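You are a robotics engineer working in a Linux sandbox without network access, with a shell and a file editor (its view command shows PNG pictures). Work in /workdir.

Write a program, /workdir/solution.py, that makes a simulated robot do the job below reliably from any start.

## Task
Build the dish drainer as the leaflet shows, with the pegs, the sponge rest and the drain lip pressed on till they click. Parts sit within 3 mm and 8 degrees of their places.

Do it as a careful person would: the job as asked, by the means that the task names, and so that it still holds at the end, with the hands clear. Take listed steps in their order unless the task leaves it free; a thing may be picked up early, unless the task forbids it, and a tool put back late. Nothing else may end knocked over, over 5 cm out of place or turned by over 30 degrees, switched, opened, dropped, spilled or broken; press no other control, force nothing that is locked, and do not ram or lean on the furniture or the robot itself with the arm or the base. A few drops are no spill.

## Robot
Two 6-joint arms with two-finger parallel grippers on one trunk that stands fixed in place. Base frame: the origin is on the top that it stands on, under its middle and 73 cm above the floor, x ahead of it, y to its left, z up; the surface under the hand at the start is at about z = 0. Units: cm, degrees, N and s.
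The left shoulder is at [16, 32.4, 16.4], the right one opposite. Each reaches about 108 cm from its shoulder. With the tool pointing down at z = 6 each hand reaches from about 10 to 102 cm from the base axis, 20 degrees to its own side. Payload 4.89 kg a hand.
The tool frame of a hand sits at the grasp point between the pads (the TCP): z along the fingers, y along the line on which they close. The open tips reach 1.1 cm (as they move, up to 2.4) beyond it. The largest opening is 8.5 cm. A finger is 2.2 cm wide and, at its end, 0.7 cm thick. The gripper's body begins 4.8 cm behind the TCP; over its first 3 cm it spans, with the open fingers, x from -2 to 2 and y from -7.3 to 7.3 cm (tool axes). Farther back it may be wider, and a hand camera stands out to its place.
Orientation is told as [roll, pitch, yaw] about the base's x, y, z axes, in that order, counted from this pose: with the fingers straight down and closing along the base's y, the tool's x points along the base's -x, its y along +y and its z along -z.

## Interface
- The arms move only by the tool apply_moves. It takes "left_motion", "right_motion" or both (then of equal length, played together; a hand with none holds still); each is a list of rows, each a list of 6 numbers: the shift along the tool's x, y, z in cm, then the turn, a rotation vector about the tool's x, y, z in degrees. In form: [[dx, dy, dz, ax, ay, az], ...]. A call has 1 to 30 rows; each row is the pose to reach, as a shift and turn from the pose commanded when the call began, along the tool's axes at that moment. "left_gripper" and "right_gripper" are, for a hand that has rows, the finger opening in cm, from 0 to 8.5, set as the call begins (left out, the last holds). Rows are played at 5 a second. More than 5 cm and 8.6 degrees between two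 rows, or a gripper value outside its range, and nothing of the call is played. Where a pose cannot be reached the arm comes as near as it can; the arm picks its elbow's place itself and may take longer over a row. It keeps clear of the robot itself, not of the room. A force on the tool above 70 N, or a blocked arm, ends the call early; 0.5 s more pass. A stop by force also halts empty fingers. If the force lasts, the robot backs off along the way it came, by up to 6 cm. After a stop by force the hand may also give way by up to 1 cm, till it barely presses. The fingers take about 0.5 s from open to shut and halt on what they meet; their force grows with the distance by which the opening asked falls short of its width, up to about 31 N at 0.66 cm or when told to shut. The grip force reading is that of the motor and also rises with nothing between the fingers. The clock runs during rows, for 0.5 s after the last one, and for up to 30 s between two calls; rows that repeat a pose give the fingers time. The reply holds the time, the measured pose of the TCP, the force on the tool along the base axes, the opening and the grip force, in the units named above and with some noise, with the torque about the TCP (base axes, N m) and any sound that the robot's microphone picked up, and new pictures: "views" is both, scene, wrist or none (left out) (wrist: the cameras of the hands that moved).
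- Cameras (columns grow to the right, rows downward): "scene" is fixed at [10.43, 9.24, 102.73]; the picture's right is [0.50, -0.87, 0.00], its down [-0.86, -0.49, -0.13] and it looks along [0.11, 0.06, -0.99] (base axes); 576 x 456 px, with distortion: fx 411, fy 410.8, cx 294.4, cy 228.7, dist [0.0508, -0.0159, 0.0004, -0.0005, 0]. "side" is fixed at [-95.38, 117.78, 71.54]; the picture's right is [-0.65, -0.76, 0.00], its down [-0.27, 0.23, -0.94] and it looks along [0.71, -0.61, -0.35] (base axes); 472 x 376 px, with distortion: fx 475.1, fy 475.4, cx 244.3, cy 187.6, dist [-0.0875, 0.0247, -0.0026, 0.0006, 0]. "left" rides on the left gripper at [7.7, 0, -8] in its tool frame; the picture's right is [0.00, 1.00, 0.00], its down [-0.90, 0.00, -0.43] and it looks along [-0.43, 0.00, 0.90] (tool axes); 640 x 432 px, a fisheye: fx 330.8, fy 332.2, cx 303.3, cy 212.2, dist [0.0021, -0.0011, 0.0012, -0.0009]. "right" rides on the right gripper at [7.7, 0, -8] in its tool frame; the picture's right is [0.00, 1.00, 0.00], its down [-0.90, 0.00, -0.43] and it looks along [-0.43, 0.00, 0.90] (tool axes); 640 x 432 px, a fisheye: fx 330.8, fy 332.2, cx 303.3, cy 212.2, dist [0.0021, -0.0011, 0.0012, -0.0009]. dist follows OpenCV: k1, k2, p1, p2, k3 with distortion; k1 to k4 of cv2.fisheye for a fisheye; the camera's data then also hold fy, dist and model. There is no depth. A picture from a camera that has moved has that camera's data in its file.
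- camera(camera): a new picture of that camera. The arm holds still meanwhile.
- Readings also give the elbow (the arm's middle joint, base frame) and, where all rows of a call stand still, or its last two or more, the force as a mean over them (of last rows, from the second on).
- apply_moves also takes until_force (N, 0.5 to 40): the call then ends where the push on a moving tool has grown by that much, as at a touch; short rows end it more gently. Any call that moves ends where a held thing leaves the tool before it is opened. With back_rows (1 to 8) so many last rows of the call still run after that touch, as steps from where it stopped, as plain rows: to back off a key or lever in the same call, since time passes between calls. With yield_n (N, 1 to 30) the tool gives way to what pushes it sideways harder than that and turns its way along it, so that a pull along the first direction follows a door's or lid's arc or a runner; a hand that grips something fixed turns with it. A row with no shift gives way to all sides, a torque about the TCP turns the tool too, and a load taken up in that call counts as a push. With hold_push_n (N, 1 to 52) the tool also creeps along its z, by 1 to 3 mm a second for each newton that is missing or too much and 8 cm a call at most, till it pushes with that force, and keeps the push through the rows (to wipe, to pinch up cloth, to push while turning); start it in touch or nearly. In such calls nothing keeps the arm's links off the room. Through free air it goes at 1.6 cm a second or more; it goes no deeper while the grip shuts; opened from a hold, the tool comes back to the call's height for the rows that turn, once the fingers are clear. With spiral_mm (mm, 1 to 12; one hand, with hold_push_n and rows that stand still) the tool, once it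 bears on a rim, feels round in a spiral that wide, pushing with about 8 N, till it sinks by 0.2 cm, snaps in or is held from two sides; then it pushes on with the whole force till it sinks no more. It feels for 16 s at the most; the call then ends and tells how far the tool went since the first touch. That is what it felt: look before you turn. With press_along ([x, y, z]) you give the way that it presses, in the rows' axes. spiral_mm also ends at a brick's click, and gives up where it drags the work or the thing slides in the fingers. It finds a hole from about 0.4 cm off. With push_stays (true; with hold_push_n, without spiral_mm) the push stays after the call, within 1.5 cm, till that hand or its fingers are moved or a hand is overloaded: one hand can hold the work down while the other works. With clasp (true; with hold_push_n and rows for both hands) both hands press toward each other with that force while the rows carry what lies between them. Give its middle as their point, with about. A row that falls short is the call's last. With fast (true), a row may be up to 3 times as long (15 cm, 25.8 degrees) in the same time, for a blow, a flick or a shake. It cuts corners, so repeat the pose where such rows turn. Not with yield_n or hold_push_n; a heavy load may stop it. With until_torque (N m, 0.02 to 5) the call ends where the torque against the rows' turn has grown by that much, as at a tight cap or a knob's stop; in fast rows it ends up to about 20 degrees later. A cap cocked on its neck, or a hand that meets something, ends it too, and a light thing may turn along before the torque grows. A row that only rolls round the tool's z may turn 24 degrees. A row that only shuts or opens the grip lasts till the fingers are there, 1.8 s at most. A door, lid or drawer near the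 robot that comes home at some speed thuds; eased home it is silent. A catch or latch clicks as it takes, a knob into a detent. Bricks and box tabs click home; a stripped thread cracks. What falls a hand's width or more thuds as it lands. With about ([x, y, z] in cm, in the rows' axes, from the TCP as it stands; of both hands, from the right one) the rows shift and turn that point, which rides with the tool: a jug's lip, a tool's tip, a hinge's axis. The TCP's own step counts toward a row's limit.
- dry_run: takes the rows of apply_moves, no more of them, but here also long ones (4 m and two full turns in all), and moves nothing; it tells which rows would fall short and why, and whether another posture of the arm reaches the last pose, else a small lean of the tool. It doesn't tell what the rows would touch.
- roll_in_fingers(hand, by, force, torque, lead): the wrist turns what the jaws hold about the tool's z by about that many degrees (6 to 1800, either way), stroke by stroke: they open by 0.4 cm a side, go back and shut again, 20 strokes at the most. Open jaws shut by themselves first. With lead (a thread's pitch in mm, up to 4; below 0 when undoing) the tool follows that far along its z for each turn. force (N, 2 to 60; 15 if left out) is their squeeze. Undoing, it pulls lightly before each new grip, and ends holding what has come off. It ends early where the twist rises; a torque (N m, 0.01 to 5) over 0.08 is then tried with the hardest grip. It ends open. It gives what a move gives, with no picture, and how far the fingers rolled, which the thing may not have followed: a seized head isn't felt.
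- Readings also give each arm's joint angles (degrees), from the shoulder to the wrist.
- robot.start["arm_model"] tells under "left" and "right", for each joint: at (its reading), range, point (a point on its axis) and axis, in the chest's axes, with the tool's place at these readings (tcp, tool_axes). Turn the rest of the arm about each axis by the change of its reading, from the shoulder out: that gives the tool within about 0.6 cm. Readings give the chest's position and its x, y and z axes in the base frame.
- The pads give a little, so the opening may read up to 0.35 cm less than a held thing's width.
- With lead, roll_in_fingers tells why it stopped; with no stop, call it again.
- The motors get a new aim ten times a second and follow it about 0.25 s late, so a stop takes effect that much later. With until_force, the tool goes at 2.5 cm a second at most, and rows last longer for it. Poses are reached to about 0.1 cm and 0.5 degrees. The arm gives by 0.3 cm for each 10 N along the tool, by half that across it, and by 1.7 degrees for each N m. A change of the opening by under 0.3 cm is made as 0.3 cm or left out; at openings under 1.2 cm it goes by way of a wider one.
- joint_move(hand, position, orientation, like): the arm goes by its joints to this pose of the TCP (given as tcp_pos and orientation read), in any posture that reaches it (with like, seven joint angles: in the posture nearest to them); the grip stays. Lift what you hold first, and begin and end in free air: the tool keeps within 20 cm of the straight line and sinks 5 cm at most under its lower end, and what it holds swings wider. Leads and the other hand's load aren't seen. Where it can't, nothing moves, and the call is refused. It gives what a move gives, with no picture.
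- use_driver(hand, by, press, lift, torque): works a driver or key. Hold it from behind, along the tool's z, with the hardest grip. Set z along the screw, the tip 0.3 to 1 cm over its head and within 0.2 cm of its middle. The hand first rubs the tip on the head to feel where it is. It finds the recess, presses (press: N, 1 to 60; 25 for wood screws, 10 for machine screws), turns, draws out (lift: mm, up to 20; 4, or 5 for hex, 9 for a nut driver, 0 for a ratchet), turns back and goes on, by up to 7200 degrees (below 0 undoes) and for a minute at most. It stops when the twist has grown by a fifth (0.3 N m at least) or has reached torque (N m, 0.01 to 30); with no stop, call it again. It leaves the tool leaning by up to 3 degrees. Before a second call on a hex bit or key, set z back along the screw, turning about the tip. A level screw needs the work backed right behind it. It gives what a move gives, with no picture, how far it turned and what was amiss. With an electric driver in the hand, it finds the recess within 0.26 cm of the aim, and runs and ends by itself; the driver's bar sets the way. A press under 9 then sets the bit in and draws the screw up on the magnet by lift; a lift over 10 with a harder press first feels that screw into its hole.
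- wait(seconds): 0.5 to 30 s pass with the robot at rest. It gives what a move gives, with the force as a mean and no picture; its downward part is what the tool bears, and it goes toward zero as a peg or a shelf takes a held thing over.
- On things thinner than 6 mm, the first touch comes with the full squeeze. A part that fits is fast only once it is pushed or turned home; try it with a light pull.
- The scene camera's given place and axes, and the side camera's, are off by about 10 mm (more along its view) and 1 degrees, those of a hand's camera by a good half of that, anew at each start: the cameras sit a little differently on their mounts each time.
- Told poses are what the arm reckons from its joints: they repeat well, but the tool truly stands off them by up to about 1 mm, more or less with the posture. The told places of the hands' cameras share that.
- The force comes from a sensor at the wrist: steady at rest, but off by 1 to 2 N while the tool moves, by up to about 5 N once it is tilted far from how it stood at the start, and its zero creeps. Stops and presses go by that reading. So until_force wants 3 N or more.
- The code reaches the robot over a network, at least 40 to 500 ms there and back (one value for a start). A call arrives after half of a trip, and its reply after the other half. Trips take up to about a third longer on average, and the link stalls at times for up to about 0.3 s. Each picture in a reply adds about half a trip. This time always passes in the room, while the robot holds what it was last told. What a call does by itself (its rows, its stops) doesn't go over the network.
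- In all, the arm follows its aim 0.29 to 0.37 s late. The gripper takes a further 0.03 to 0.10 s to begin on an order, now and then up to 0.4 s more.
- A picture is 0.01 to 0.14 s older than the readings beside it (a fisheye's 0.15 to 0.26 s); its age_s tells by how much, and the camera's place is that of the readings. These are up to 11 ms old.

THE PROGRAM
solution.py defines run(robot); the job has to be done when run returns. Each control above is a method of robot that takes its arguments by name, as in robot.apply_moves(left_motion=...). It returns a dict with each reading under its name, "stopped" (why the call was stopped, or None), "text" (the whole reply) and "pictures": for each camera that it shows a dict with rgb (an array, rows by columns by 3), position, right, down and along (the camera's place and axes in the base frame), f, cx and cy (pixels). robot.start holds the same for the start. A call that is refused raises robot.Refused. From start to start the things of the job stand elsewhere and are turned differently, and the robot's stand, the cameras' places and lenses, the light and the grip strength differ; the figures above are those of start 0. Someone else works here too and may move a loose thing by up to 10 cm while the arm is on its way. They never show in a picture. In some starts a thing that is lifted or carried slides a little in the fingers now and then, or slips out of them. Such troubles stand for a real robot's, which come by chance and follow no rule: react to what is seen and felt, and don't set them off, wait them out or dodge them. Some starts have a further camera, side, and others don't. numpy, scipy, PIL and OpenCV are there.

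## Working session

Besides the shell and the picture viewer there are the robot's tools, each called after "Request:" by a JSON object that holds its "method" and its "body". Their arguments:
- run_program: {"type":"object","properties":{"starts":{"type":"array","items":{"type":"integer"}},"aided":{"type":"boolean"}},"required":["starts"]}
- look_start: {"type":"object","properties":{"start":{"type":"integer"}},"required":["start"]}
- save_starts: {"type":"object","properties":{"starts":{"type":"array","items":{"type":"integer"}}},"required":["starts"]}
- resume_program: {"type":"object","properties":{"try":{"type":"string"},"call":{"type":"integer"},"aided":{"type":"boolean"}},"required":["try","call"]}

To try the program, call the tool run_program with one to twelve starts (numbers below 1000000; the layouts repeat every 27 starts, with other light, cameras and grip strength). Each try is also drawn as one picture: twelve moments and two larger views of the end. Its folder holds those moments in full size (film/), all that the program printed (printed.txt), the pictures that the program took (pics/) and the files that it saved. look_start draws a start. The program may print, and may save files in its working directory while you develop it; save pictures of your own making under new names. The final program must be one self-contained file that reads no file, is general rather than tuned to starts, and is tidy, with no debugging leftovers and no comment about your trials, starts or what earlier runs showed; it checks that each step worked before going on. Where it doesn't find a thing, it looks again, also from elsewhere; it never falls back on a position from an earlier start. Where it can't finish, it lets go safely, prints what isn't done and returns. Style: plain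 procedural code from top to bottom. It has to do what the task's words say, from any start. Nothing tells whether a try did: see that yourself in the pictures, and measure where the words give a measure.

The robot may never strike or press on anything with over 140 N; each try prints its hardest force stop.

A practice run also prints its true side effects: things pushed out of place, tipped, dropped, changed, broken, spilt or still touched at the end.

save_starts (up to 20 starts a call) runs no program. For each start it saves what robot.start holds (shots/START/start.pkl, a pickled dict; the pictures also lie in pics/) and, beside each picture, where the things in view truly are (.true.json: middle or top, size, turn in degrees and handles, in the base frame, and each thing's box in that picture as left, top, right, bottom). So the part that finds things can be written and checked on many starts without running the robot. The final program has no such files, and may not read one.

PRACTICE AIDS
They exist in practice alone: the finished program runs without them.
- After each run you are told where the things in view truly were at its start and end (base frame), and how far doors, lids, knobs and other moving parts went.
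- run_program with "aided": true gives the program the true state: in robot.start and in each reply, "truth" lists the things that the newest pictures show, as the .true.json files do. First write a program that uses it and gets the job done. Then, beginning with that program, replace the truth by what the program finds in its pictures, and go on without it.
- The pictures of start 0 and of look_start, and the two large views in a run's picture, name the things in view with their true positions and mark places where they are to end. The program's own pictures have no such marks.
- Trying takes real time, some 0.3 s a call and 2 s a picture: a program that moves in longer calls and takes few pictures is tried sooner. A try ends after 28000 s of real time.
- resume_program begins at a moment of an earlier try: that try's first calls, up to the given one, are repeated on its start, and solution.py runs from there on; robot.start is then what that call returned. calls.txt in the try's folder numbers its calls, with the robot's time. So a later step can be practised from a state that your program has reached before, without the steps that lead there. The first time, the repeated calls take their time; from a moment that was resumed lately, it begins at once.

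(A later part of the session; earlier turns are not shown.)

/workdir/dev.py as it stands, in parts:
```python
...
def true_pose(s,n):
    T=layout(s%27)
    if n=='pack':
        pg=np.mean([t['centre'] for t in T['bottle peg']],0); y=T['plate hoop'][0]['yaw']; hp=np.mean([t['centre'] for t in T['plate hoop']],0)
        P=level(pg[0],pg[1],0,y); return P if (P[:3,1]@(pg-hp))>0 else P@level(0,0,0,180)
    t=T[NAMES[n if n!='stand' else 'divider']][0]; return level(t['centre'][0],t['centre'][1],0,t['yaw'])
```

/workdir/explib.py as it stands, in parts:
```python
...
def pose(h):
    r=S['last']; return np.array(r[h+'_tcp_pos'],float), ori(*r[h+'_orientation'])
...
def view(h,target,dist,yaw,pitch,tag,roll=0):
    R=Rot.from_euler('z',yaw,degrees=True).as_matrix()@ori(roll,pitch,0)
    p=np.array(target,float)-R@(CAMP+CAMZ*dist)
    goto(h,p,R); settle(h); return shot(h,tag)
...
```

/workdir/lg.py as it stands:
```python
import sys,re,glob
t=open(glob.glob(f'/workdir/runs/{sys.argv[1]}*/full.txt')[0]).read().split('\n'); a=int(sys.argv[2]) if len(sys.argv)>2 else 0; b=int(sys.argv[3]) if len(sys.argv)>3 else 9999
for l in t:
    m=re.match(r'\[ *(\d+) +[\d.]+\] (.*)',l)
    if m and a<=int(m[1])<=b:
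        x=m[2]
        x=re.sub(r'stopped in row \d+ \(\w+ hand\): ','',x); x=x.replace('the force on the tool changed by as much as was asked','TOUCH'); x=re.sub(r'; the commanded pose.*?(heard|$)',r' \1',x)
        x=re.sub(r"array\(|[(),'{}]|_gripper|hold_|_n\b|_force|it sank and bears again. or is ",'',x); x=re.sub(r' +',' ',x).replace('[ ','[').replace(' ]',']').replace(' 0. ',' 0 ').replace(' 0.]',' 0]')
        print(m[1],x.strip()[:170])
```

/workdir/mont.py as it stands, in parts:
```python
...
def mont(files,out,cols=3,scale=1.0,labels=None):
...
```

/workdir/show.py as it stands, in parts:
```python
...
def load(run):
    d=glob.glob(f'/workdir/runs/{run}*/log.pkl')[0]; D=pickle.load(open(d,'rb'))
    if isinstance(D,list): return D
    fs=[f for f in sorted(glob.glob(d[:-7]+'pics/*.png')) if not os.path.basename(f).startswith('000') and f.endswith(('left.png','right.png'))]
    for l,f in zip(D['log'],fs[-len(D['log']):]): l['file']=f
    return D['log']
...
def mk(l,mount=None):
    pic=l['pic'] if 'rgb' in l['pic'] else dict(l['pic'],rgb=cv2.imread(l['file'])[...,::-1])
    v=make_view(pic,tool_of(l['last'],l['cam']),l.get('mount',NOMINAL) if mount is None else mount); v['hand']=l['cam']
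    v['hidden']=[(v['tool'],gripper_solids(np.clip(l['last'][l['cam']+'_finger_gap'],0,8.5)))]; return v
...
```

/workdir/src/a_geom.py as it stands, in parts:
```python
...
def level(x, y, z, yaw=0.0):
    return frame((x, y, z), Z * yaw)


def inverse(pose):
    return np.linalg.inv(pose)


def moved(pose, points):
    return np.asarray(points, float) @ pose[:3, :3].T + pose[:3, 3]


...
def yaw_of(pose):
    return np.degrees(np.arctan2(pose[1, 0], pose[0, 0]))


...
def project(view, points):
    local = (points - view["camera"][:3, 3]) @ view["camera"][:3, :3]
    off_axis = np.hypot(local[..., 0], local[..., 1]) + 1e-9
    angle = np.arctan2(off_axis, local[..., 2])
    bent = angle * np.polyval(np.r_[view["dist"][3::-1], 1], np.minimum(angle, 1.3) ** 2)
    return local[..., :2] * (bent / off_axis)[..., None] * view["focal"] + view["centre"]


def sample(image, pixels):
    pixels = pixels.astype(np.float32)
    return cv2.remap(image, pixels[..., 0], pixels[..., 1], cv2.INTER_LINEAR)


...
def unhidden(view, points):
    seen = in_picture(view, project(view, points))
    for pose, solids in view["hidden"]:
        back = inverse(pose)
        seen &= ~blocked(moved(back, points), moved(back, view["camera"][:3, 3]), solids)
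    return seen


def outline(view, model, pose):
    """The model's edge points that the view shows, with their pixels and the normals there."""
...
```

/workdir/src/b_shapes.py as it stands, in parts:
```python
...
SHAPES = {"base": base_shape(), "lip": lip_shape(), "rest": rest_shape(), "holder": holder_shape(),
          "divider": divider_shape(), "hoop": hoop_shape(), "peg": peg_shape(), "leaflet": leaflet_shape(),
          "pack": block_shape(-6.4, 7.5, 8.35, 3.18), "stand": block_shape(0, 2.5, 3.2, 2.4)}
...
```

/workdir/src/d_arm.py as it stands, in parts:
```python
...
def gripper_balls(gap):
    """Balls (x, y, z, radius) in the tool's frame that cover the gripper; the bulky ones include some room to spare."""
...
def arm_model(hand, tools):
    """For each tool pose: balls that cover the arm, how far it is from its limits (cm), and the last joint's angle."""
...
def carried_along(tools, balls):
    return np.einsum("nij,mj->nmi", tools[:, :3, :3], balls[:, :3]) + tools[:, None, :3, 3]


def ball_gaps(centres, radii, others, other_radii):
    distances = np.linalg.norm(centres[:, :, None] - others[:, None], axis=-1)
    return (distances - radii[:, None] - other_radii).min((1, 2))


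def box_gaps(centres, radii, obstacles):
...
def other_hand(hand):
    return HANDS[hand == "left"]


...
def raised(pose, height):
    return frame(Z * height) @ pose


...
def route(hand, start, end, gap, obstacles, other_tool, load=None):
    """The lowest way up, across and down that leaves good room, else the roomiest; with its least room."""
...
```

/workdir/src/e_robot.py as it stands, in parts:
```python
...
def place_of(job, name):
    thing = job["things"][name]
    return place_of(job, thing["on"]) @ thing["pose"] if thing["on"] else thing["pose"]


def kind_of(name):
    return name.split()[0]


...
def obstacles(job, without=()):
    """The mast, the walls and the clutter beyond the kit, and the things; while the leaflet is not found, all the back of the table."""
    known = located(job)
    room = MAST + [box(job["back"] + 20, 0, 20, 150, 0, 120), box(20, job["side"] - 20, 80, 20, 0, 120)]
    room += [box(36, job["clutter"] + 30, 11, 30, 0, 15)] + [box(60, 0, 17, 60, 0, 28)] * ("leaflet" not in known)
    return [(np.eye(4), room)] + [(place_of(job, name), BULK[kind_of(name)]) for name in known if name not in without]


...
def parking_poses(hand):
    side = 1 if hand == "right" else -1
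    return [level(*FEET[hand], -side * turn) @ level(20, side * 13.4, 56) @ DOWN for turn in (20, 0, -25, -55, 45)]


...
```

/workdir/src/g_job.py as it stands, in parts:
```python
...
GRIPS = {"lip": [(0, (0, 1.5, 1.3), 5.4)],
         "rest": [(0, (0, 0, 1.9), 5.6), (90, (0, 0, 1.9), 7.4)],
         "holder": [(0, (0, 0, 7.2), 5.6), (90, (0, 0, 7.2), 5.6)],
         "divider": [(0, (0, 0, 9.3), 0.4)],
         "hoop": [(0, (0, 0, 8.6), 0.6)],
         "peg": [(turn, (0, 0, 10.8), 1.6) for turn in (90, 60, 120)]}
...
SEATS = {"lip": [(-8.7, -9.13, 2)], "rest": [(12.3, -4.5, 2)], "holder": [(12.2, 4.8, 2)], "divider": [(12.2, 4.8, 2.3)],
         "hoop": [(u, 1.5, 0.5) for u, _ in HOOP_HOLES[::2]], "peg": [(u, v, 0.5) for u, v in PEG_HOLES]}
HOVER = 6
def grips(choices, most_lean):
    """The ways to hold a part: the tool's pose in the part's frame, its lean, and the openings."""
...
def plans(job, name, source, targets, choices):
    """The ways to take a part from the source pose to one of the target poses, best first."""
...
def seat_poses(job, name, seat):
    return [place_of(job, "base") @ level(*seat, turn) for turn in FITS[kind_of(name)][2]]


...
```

View /workdir/v/a.png

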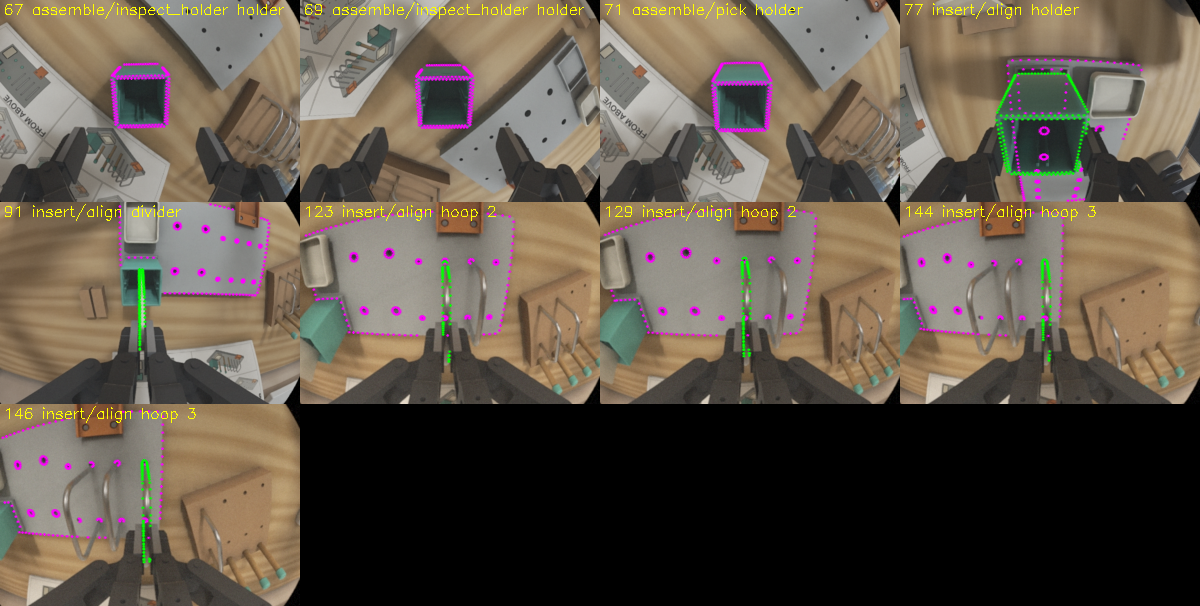

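```bash
cd /workdir && python lg.py 012_start9 30 260 | grep -vE "locate base|until: 6|=====|locate pack|: 0.0 p" | cut -c1-125; python lg.py 012_start6 176 260 | grep -vE "locate base|until: 6|=====|locate pack|: 0.0 p" | cut -c1-125
```

```text
30 mount left [7.64 0.13 -7.76 -20.15 -19.62 88.05] base [24.37 -10.69 0 -96.73 0]
30 find pack 0.43 [29.2 21.99 0 -103.61 0]
30 find stand 0.55 [31.25 -40.05 0 91.01 0]
30 find holder 0.61 [41.73 -12.11 0 54.25 0]
30 find rest 0.61 [19.06 -34.33 0 94.03 0]
30 find lip 0.66 [43.95 -39.83 0 62.46 0]
37 find pack 0.43 [29.2 21.97 0 -103.55 0]
44 find pack 0.44 [29.23 22.04 0 -104.06 0]
45 pick lip right lean 0 w 5.4 cost 3.8
47 locate lip True [43.89 -39.54 0 62.23 0] moved [0.22 0.19 -0.23] sup 0.85 154
54 held [-0.08 0.08 0.13 -0.06 0.14 -0.36] tip [-0.08 0.09 0.13] sup 0.77 145
56 r until: 4 p [17.83 -1.23 5.25] F [0.1 1.5 0.9] gap 5.4 | TOUCH
57 r push: 28 spiral_mm: 3 p [17.67 -1.24 4.41] F [-0.43 0.08 8.59] gap 5.4 | held from two sides heard snap
58 r push: 28 p [17.66 -1.23 4.41] F [-3.36 -5.38 24.86] gap 5.4 |
63 pick rest left lean 10 w 5.6 cost 6.0
63 TROUBLE rest in travel no clear way for the left hand
63 find rest 0.00 None
69 find rest 0.64 [19.02 -34.35 0 93.74 0]
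70 pick rest left lean 10 w 5.6 cost 6.0
70 TROUBLE rest in travel no clear way for the left hand
70 find rest 0.00 None
76 find rest 0.69 [19.11 -34.38 0 94.01 0]
77 pick rest left lean 10 w 5.6 cost 6.0
77 TROUBLE rest in travel no clear way for the left hand
77 find rest 0.00 None
83 find rest 0.59 [19.08 -34.36 0 93.63 0]
85 locate holder True [41.61 -11.97 0 54.06 0] moved [0.05 0.17 -0.19] sup 0.62 168
87 locate holder True [41.72 -12.05 0 54.25 0] moved [-0.01 -0.14 0.19] sup 0.60 167
87 pick holder right lean 0 w 5.6 cost 3.2
89 locate holder False [41.72 -12.05 0 54.25 0] moved [-0. 0 0] sup 0.20 177
89 TROUBLE holder in pick the holder is not where it was
89 find holder 0.00 None
95 find holder 0.62 [41.72 -12.13 0 54.72 0]
97 locate holder True [41.63 -11.96 0 54.01 0] moved [0.08 0.18 -0.7] sup 0.65 171
99 locate holder True [41.73 -12.04 0 54.22 0] moved [-0.01 -0.13 0.21] sup 0.62 168
99 pick holder right lean 0 w 5.6 cost 3.2
101 locate holder False [41.73 -12.04 0 54.22 0] moved [0. 0 0] sup 0.20 177
101 TROUBLE holder in pick the holder is not where it was
101 find holder 0.00 None
107 find holder 0.60 [41.77 -12.08 0 54.67 0]
109 locate holder True [41.64 -11.93 0 54.22 0] moved [0.05 0.19 -0.45] sup 0.59 166
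111 locate holder True [41.71 -12.04 0 53.81 0] moved [-0.06 -0.12 -0.41] sup 0.60 169
111 pick holder right lean 0 w 5.6 cost 3.2
113 locate holder True [41.66 -11.86 0 54.39 0] moved [0.12 0.15 0.58] sup 0.57 177
119 held [-0.12 0.04 0.22 0.62 -0.11 0.66] tip [-0.14 -0.05 0.22] sup 0.51 171
121 held [-0.02 -0. 0.05 -0.01 0.36 0.01] tip [0.03 -0. 0.05] sup 0.57 171
123 r until: 4 p [27.42 -23.42 11.19] F [-0.1 0.6 -0.5] gap 5.6 | TOUCH
124 r push: 10 spiral_mm: 3 p [27.42 -23.24 10.39] F [0.24 0.83 6.83] gap 5.6 |
125 r push: 6 p [27.37 -23.23 10.38] F [0.07 -5.37 5.58] gap 5.6 |
128 pick divider right lean 0 w 0.4 cost 1.5
130 locate stand True [31.23 -39.95 0 91.73 0] moved [0.1 0.02 0.72] sup 0.75 123
136 held [0.93 0.16 -0.06 0.61 1.42 -1.31] tip [1.19 0.04 -0.07] sup 0.66 98
138 held [-0.05 0 -0.01 -0.01 0.31 -0.01] tip [0.01 0 -0.02] sup 0.65 98
140 r until: 4 p [28.49 -23.76 21.23] F [1.0 0.9 1.5] gap 0.4 | TOUCH
141 r push: 10 spiral_mm: 3 p [28.64 -23.67 21.15] F [0.41 0.46 7.68] gap 0.4 |
142 r push: 6 p [28.6 -23.74 21.17] F [-0.12 1.45 6.03] gap 0.4 |
143 r right: 1.9 p [28.59 -23.73 21.18] F [-0.12 1.06 0.22] gap 1.88 | heard thud
146 pick hoop 1 left lean 0 w 0.6 cost 1.5
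156 held [0.28 0.04 0.56 0.22 -1.62 -0.41] tip [-0.01 -0. 0.56] sup 0.56 55
158 held [-0.15 0.04 0.06 -0.13 1.41 -0.8] tip [0.12 0.06 0.06] sup 0.63 52
160 held [-0.14 0.02 0.04 0.1 1.42 -0.14] tip [0.13 -0. 0.03] sup 0.66 59
162 held [-0.67 0.02 0.08 0.19 4.75 -0.24] tip [0.23 -0.02 0.02] sup 0.63 59
165 l until: 4 p [26.44 -0.56 12.42] F [0.7 0.7 0.1] gap 0.56 | TOUCH
166 l push: 6 p [26.45 -0.54 12.37] F [1.01 1.0 4.74] gap 0.56 |
169 pick hoop 2 left lean 10 w 0.6 cost 1.8
177 held [2.23 0.03 1.59 -0.15 -14.1 -0.25] tip [-0.17 0.07 0.92] sup 0.45 60
179 held [0.14 -0.06 0.09 -0.62 -0.8 0.54] tip [-0.02 0.04 0.07] sup 0.54 61
181 held [-1.29 -0.01 -0.16 -0.19 6.14 -0.01] tip [-0.11 0.02 -0.05] sup 0.55 46
183 held [-0.13 0 0.01 -0.05 -0.46 -0.07] tip [-0.22 0.01 -0.01] sup 0.62 46
185 l until: 4 p [29.15 2.65 12.59] F [1.4 0.7 -0.6] gap 0.6 | TOUCH
186 l push: 6 p [29.2 2.71 11.67] F [1.28 0.56 1.65] gap 0.6 |
189 pick hoop 3 left lean 0 w 0.6 cost 0.8
197 held [0.18 0.05 0.73 -0.26 -1.89 0.1] tip [-0.15 0.1 0.72] sup 0.64 61
199 held [0.05 -0.02 0.13 -0.22 0.61 0.1] tip [0.16 0.03 0.13] sup 0.68 64
201 l until: 4 p [26.84 -4.0 11.05] F [0.12 1.05 0.02] gap 0.6 |
202 l push: 6 p [26.85 -4.01 10.91] F [-2.15 1.44 5.17] gap 0.6 |
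205 pick hoop 4 left lean 0 w 0.6 cost 0.8
213 held [0.23 0.02 0.75 -0.64 -2.01 0.22] tip [-0.13 0.13 0.74] sup 0.63 62
215 held [0.17 -0.01 0.03 -0.09 -0.19 0.12] tip [0.13 0.01 0.03] sup 0.67 58
217 l until: 4 p [26.62 -7.42 11.05] F [-0.75 1.35 0.12] gap 0.6 |
218 l push: 6 p [26.61 -7.43 10.95] F [-1.99 1.47 4.84] gap 0.6 |
221 pick peg 1 left lean 0 w 1.6 cost 1.4
229 held [0.08 0.04 -0.13 0.2 -0.24 0] tip [0.02 0 -0.13] sup 0.75 60
231 held [0.02 -0.01 -0.02 -0.03 -0.06 0] tip [0. 0 -0.02] sup 0.77 60
233 l until: 4 p [28.75 -11.64 13.73] F [1.1 1.3 -2.2] gap 1.52 | TOUCH
234 l push: 28 p [28.92 -11.82 12.32] F [1.14 1.69 15.04] gap 1.52 | heard snap
237 pick peg 2 left lean 0 w 1.6 cost 1.4
245 held [0.09 0.06 -0.15 0.44 -0.27 0] tip [0.03 -0.03 -0.15] sup 0.77 61
247 held [-0.06 -0.01 0.04 -0.07 1.23 0.01] tip [0.21 0.01 0.03] sup 0.77 60
249 held [-0.05 -0. 0.03 -0.02 0.89 0.01] tip [0.14 0 0.03] sup 0.75 60
251 held [-0.07 -0.01 0.04 -0.16 1.64 0.02] tip [0.28 0.02 0.03] sup 0.67 60
254 l until: 4 p [20.19 -10.56 14.32] F [1.1 0.9 0.6] gap 1.52 | TOUCH
255 l push: 28 spiral_mm: 3 p [20.18 -10.83 14.1] F [0.33 1.19 7.4] gap 1.52 |
256 l push: 28 p [20.23 -10.94 13.05] F [0.99 2.32 19.09] gap 1.52 |
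260 pick peg 3 right lean 0 w 1.6 cost 1.6
260 TROUBLE peg 3 in travel no clear way for the right hand
260 find pack 0.00 None
176 pick hoop 4 left lean 0 w 0.6 cost 0.9
184 held [0.56 0.04 0.07 0.22 -3.46 0.58] tip [-0.05 -0. 0.05] sup 0.61 36
186 held [-0.04 0 0.23 0.22 0.95 0.19] tip [0.13 -0.04 0.23] sup 0.65 42
188 l until: 4 p [15.95 6.3 10.97] F [0.4 0.6 1.6] gap 0.55 | TOUCH
189 l push: 6 p [15.98 6.31 10.96] F [-0.03 1.65 5.11] gap 0.55 |
192 pick peg 1 left lean 0 w 1.6 cost 1.3
200 held [0.09 0.11 -0.16 0.34 -0.21 -0.] tip [0.05 0.03 -0.16] sup 0.81 60
202 l until: 4 p [34.04 -2.67 13.9] F [0.5 -0.2 1.1] gap 1.51 | TOUCH
203 l push: 28 spiral_mm: 3 p [34.14 -2.79 12.59] F [-0.25 -0.02 13.3] gap 1.51 | held from two sides heard snap
204 l push: 28 p [34.31 -2.98 12.31] F [-0.35 -0.12 22.03] gap 1.51 |
207 pick peg 2 left lean 0 w 1.6 cost 1.3
215 held [0.19 0.05 -0.31 0.23 -0.52 -0.] tip [0.07 -0. -0.31] sup 0.79 60
217 l until: 4 p [35.98 5.49 14.24] F [-0.2 -0.4 0.4] gap 1.51 | TOUCH
218 l push: 28 spiral_mm: 3 p [36.1 5.45 12.57] F [-0.22 0.22 12.44] gap 1.51 | held from two sides heard snap
219 l push: 28 p [36.35 5.3 12.3] F [0.2 0.51 22.31] gap 1.51 |
222 pick peg 3 left lean 0 w 1.6 cost 1.4
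230 held [0.04 0.12 -0.16 0.64 -0.19 -0.] tip [-0. -0.02 -0.16] sup 0.80 61
232 held [0.03 0.01 -0.03 0.08 -0.1 -0.] tip [0.01 -0.01 -0.03] sup 0.83 60
234 l until: 4 p [28.57 -1.64 13.95] F [0.2 -0.2 0.8] gap 1.56 | TOUCH
235 l push: 28 spiral_mm: 3 p [28.72 -1.86 12.64] F [-0.15 -0.13 12.94] gap 1.51 | held from two sides heard snap
236 l push: 28 p [28.89 -2.05 12.36] F [-0.12 -0.05 22.24] gap 1.51 |
239 pick peg 4 left lean 0 w 1.6 cost 1.3
247 held [0.06 0.07 -0.16 0.35 -0.27 -0.] tip [0.01 -0.01 -0.16] sup 0.83 60
249 l until: 4 p [30.56 6.87 13.89] F [-1.3 0.3 1.6] gap 1.51 | TOUCH
250 l push: 28 spiral_mm: 3 p [30.78 6.77 12.52] F [-0.44 0.21 13.68] gap 1.51 | held from two sides heard snap
251 l push: 28 p [30.91 6.64 12.24] F [-0.05 0.49 22.23] gap 1.51 |
255 END cpu 48
```

View /workdir/runs/012_start9/film.png

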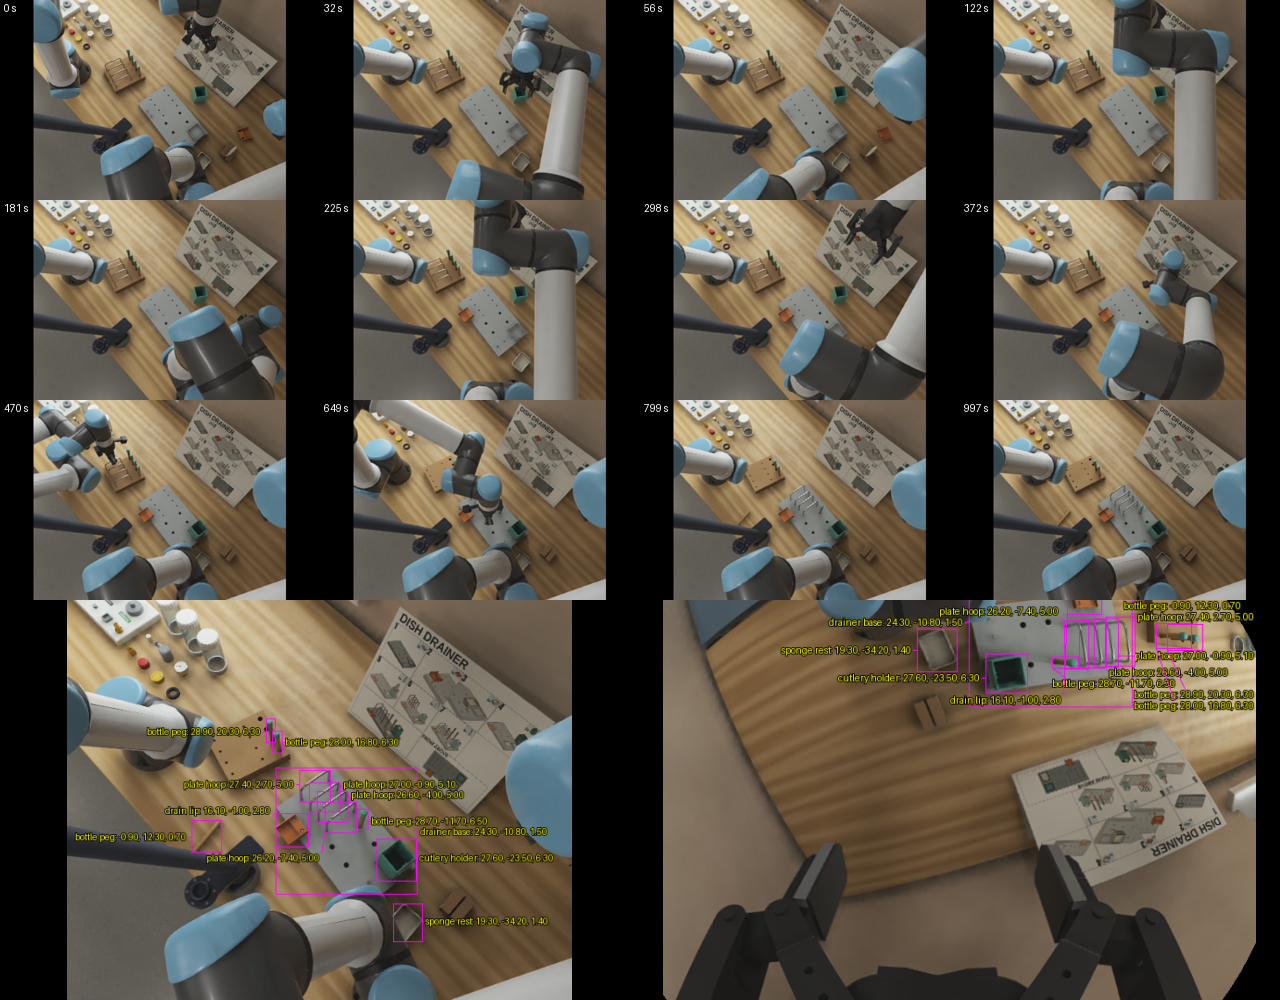

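```bash
cd /workdir && cat > t7.py <<'E'
from show import *
ims=[];lab=[]
for run,calls in (('012_start10',[109,123,129,183,225,231,91]),('012_start9',[156,197,177,136,229]),('012_start6',[130,162,111,200])):
    L=load(run)
    for c in calls:
        l=[l for l in L if l['call']==c][0]; v=mk(l)
        first=[k for k in L if k.get('name')==l['name']][0]
        m=SHAPES[kind_of(l['name'])]; px=outline(v,m,v['tool']@first['held0'])[1]
        cx=int(np.median(px[:,0])); y0=max(0,int(px[:,1].min())-25)
        im=(255*(cv2.imread(l['file'])[y0:y0+190,cx-24:cx+24]/255.)**.7).astype(np.uint8); im=cv2.resize(im,None,fx=3,fy=3,interpolation=cv2.INTER_CUBIC)
        for q in (px-(cx-24,y0)+.5)*3-.5: cv2.circle(im,(int(q[0]*16),int(q[1]*16)),12,(255,0,255),-1,cv2.LINE_AA,4)
        ims.append(im); lab.append(f'{run[9:]}:{c}')
mont(ims,'v/a.png',8,1,lab)
E
python t7.py
```

```text
(no output)
```

View /workdir/v/a.png

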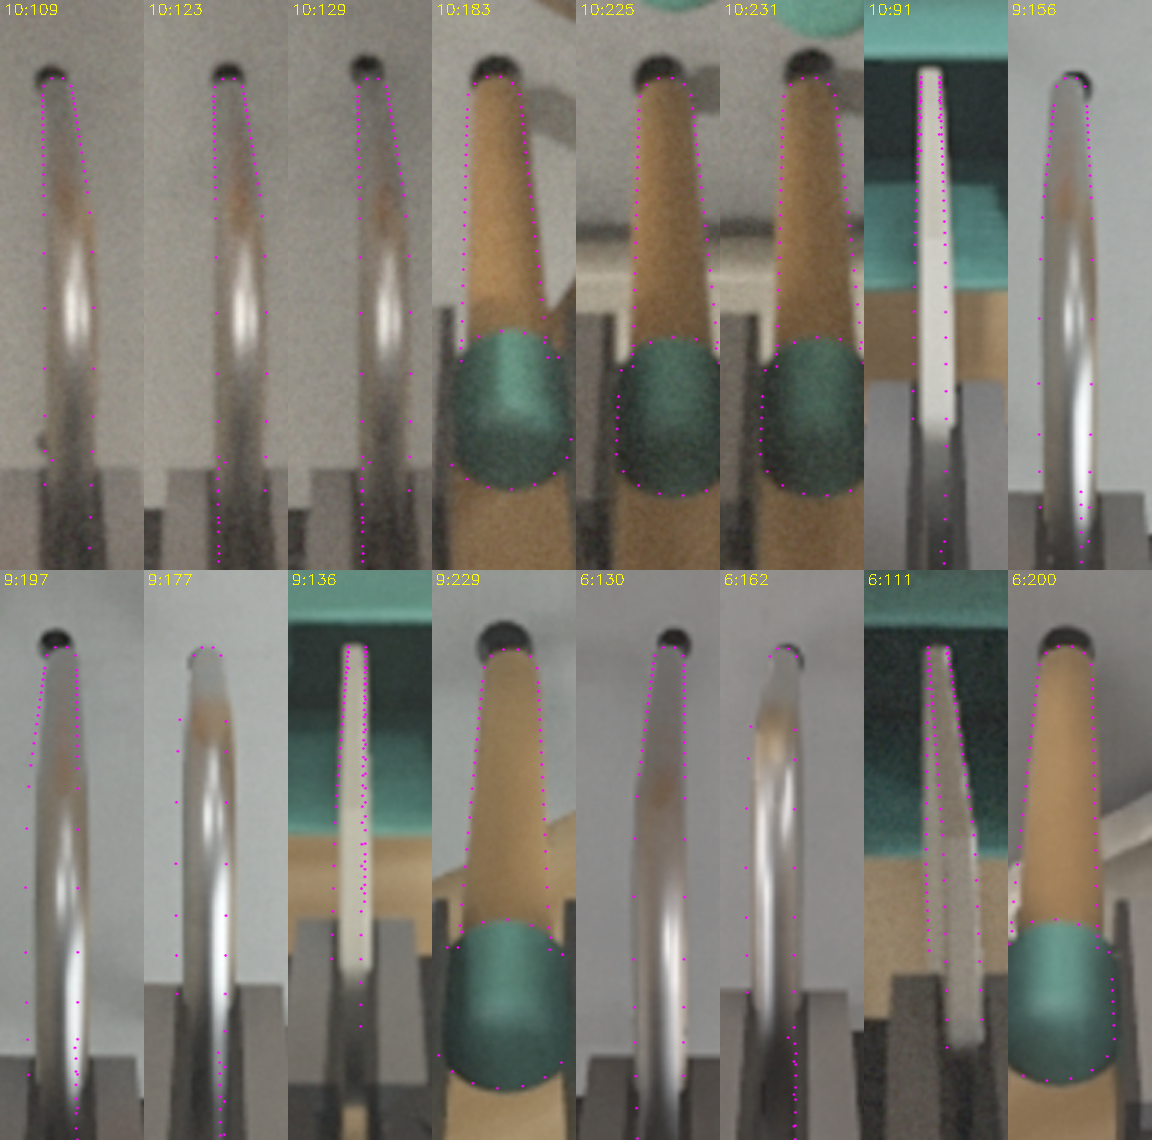

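```bash
cd /workdir && cat > t8.py <<'E'
from show import *
D=pickle.load(open('runs/012_start9/log.pkl','rb'))
def parts(hand,tools,gap,obst,other):
    tools=np.array(tools); centres, radii, slack, _ = arm_model(hand, tools); balls = gripper_balls(gap); fingers = carried_along(tools, balls)
    oc, orr, _, _ = arm_model(other_hand(hand), other[None]); ob = gripper_balls(8.5); oc = np.concatenate([oc, carried_along(other[None], ob)], 1)
    whole, wr = np.concatenate([centres, fingers], 1), np.r_[radii, balls[:, 3]]
    return np.array([slack, box_gaps(whole[:, 3:], wr[3:], obst), ball_gaps(whole[:, -len(balls) - 3:], wr[-len(balls) - 3:], centres[:, :14], radii[:14]) - 1.5, ball_gaps(whole, wr, oc, np.r_[orr, ob[:, 3]]) - 2.5]).min(1)
for name in ('rest','peg 3'):
    c,n,job=[s for s in D['states'] if s[1]==name][0]; k=kind_of(n)
    spot=SEATS[k][0 if k=='rest' else 3]
    P=plans(job,n,place_of(job,n),seat_poses(job,n,spot),grips(GRIPS[k],20))
    p=P[0]; h=p['hand']; print(n,h,p['lean'],p['parked'][:3,3])
    end=raised(place_of(job,n)@p['pose'],HOVER); start=parking_poses(h)[0]
    room,way=route(h,start,end,8.5,obstacles(job),p['parked']); print(room,len(way),parts(h,way,8.5,obstacles(job),p['parked']),parts(h,[end],8.5,obstacles(job),p['parked']),parts(h,[start],8.5,obstacles(job),p['parked']))
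# holder ribs
ims=[]
for s in (10,6,9):
  for l in load(f'012_start{s}'):
    if l['tag'].endswith('holder') and ('inspect' in l['tag'] or 'pick' in l['tag']) and len(ims)<12 and not (s==9 and 90<l['call']<112):
        v=mk(l); pose=l['located']['holder']; px=outline(v,SHAPES['holder'],pose)[1]; lo=px.min(0).astype(int)-6
        im=cv2.imread(l['file'])[lo[1]:lo[1]+170,lo[0]:lo[0]+140]; im=cv2.resize((255*(im/255.)**.5).astype(np.uint8),None,fx=2,fy=2,interpolation=cv2.INTER_CUBIC)
        if s==9:
            for q in (px-lo+.5)*2-.5: cv2.circle(im,(int(q[0]*16),int(q[1]*16)),12,(255,0,255),-1,cv2.LINE_AA,4)
        ims.append(im)
mont(ims,'v/a.png',4)
E
python t8.py
```

```text
rest left 10 [ 26.  -28.6  56. ]
-9.206517894428627 50 [-8.248  0.574 21.684 -9.207] [ 5.64   1.374 37.484  2.461] [ 7.861  2.826 23.595 34.19 ]
peg 3 left 0 [ 29.377 -36.249  56.   ]
6.118497365828047 26 [ 6.93   6.118 15.202 28.063] [16.081  6.118 15.202 37.642] [ 7.861  7.827 23.595 28.063]
```

View /workdir/v/a.png

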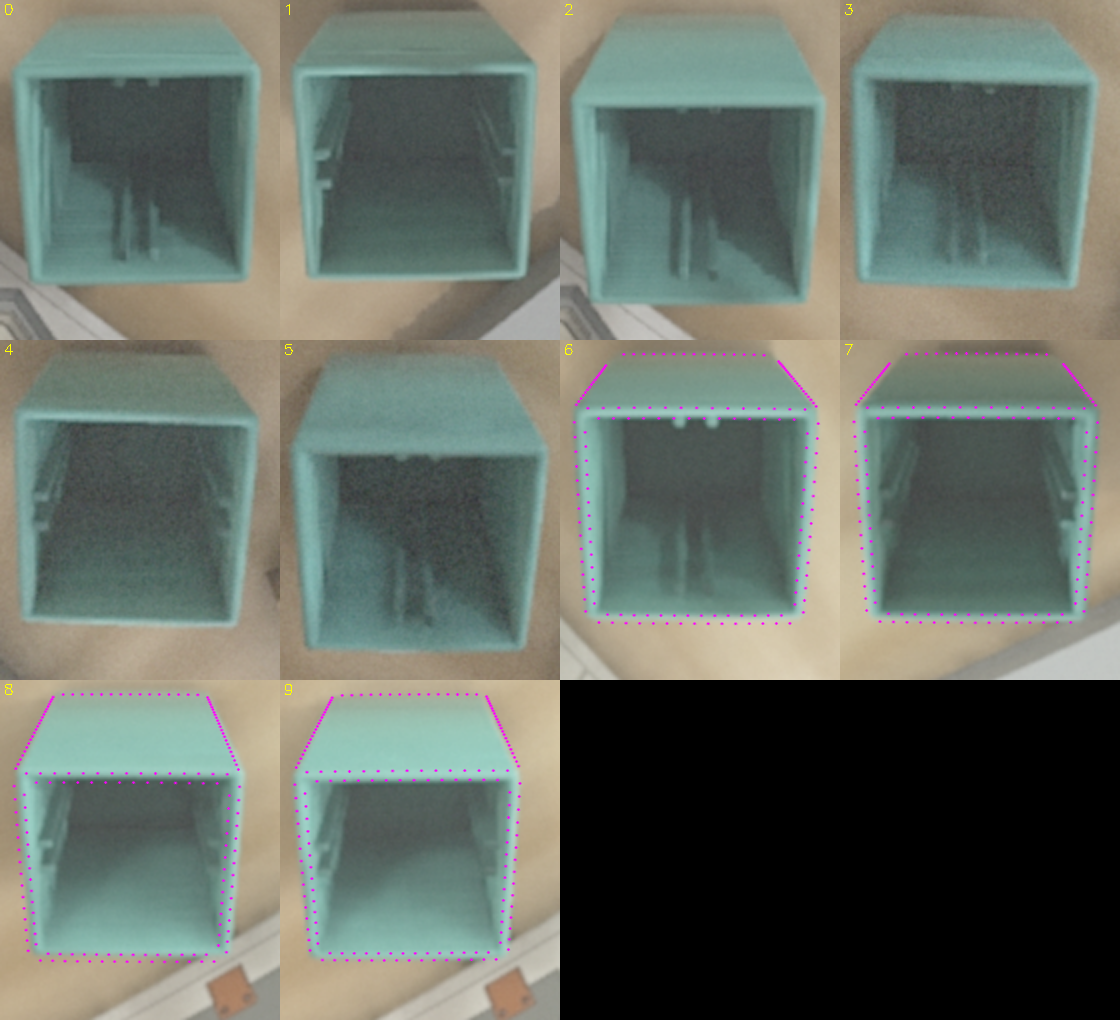

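```bash
cd /workdir && cat >> src/f_find.py <<'E'


def ribbing(view, pose):
    """How clearly ribs show in the middle of the holder's inner walls at +y and -y."""
    x, z = np.meshgrid(np.arange(-2, 2.01, 0.05), np.arange(6.4, 7.6, 0.05))
    eye, total = moved(inverse(pose), view["camera"][:3, 3]), 0
    for side in (1, -1):
        wall = moved(pose, np.dstack([x, np.full_like(x, side * 2.38), z]))
        if side * eye[1] < 1.5 and unhidden(view, wall).all():
            profile = np.log(sample(view["image"], project(view, wall)).mean((0, 2)) + 10)[None]
            ripple = np.abs(cv2.GaussianBlur(profile, (0, 0), 1) - cv2.GaussianBlur(profile, (0, 0), 4))[0]
            total += ripple[np.abs(x[0]) < 0.75].mean() - ripple[(np.abs(x[0]) > 0.9) & (np.abs(x[0]) < 1.8)].mean()
    return total
E
cat > t9.py <<'E'
from show import *
for d in sorted(glob.glob(f'runs/{sys.argv[1]}*')):
  s=int(d.split('start')[1])
  for l in load(d[5:]):
    if l['tag'].endswith('holder') and 'holder' in l.get('located',{}):
        v=mk(l); job=l['state']; pose=l['located']['holder']; t=true_pose(s,'holder'); k=round((yaw_of(t)-yaw_of(pose))/90); pose=pose@level(0,0,0,90*k)
        print(s,l['call'],l['tag'],'true %.1f false %.1f'%(1000*ribbing(v,pose),1000*ribbing(v,pose@level(0,0,0,90))))
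E
python t9.py 012
```

```text
10 67 assemble/inspect_holder holder true 51.8 false 0.0
10 69 assemble/inspect_holder holder true 93.1 false 1.5
10 71 assemble/pick holder true 54.6 false -33.7
6 85 assemble/inspect_holder holder true 42.0 false -8.4
6 87 assemble/inspect_holder holder true 72.4 false 1.5
6 89 assemble/pick holder true 47.8 false -15.3
9 85 assemble/inspect_holder holder true 26.2 false -3.2
9 87 assemble/inspect_holder holder true 72.0 false -1.0
9 89 assemble/pick holder true 44.5 false -2.4
9 97 assemble/inspect_holder holder true 39.0 false 0.6
9 99 assemble/inspect_holder holder true 83.1 false -0.9
9 101 assemble/pick holder true 35.3 false -1.0
9 109 assemble/inspect_holder holder true 37.5 false -0.1
9 111 assemble/inspect_holder holder true 84.6 false -3.1
9 113 assemble/pick holder true 21.0 false -2.2
```

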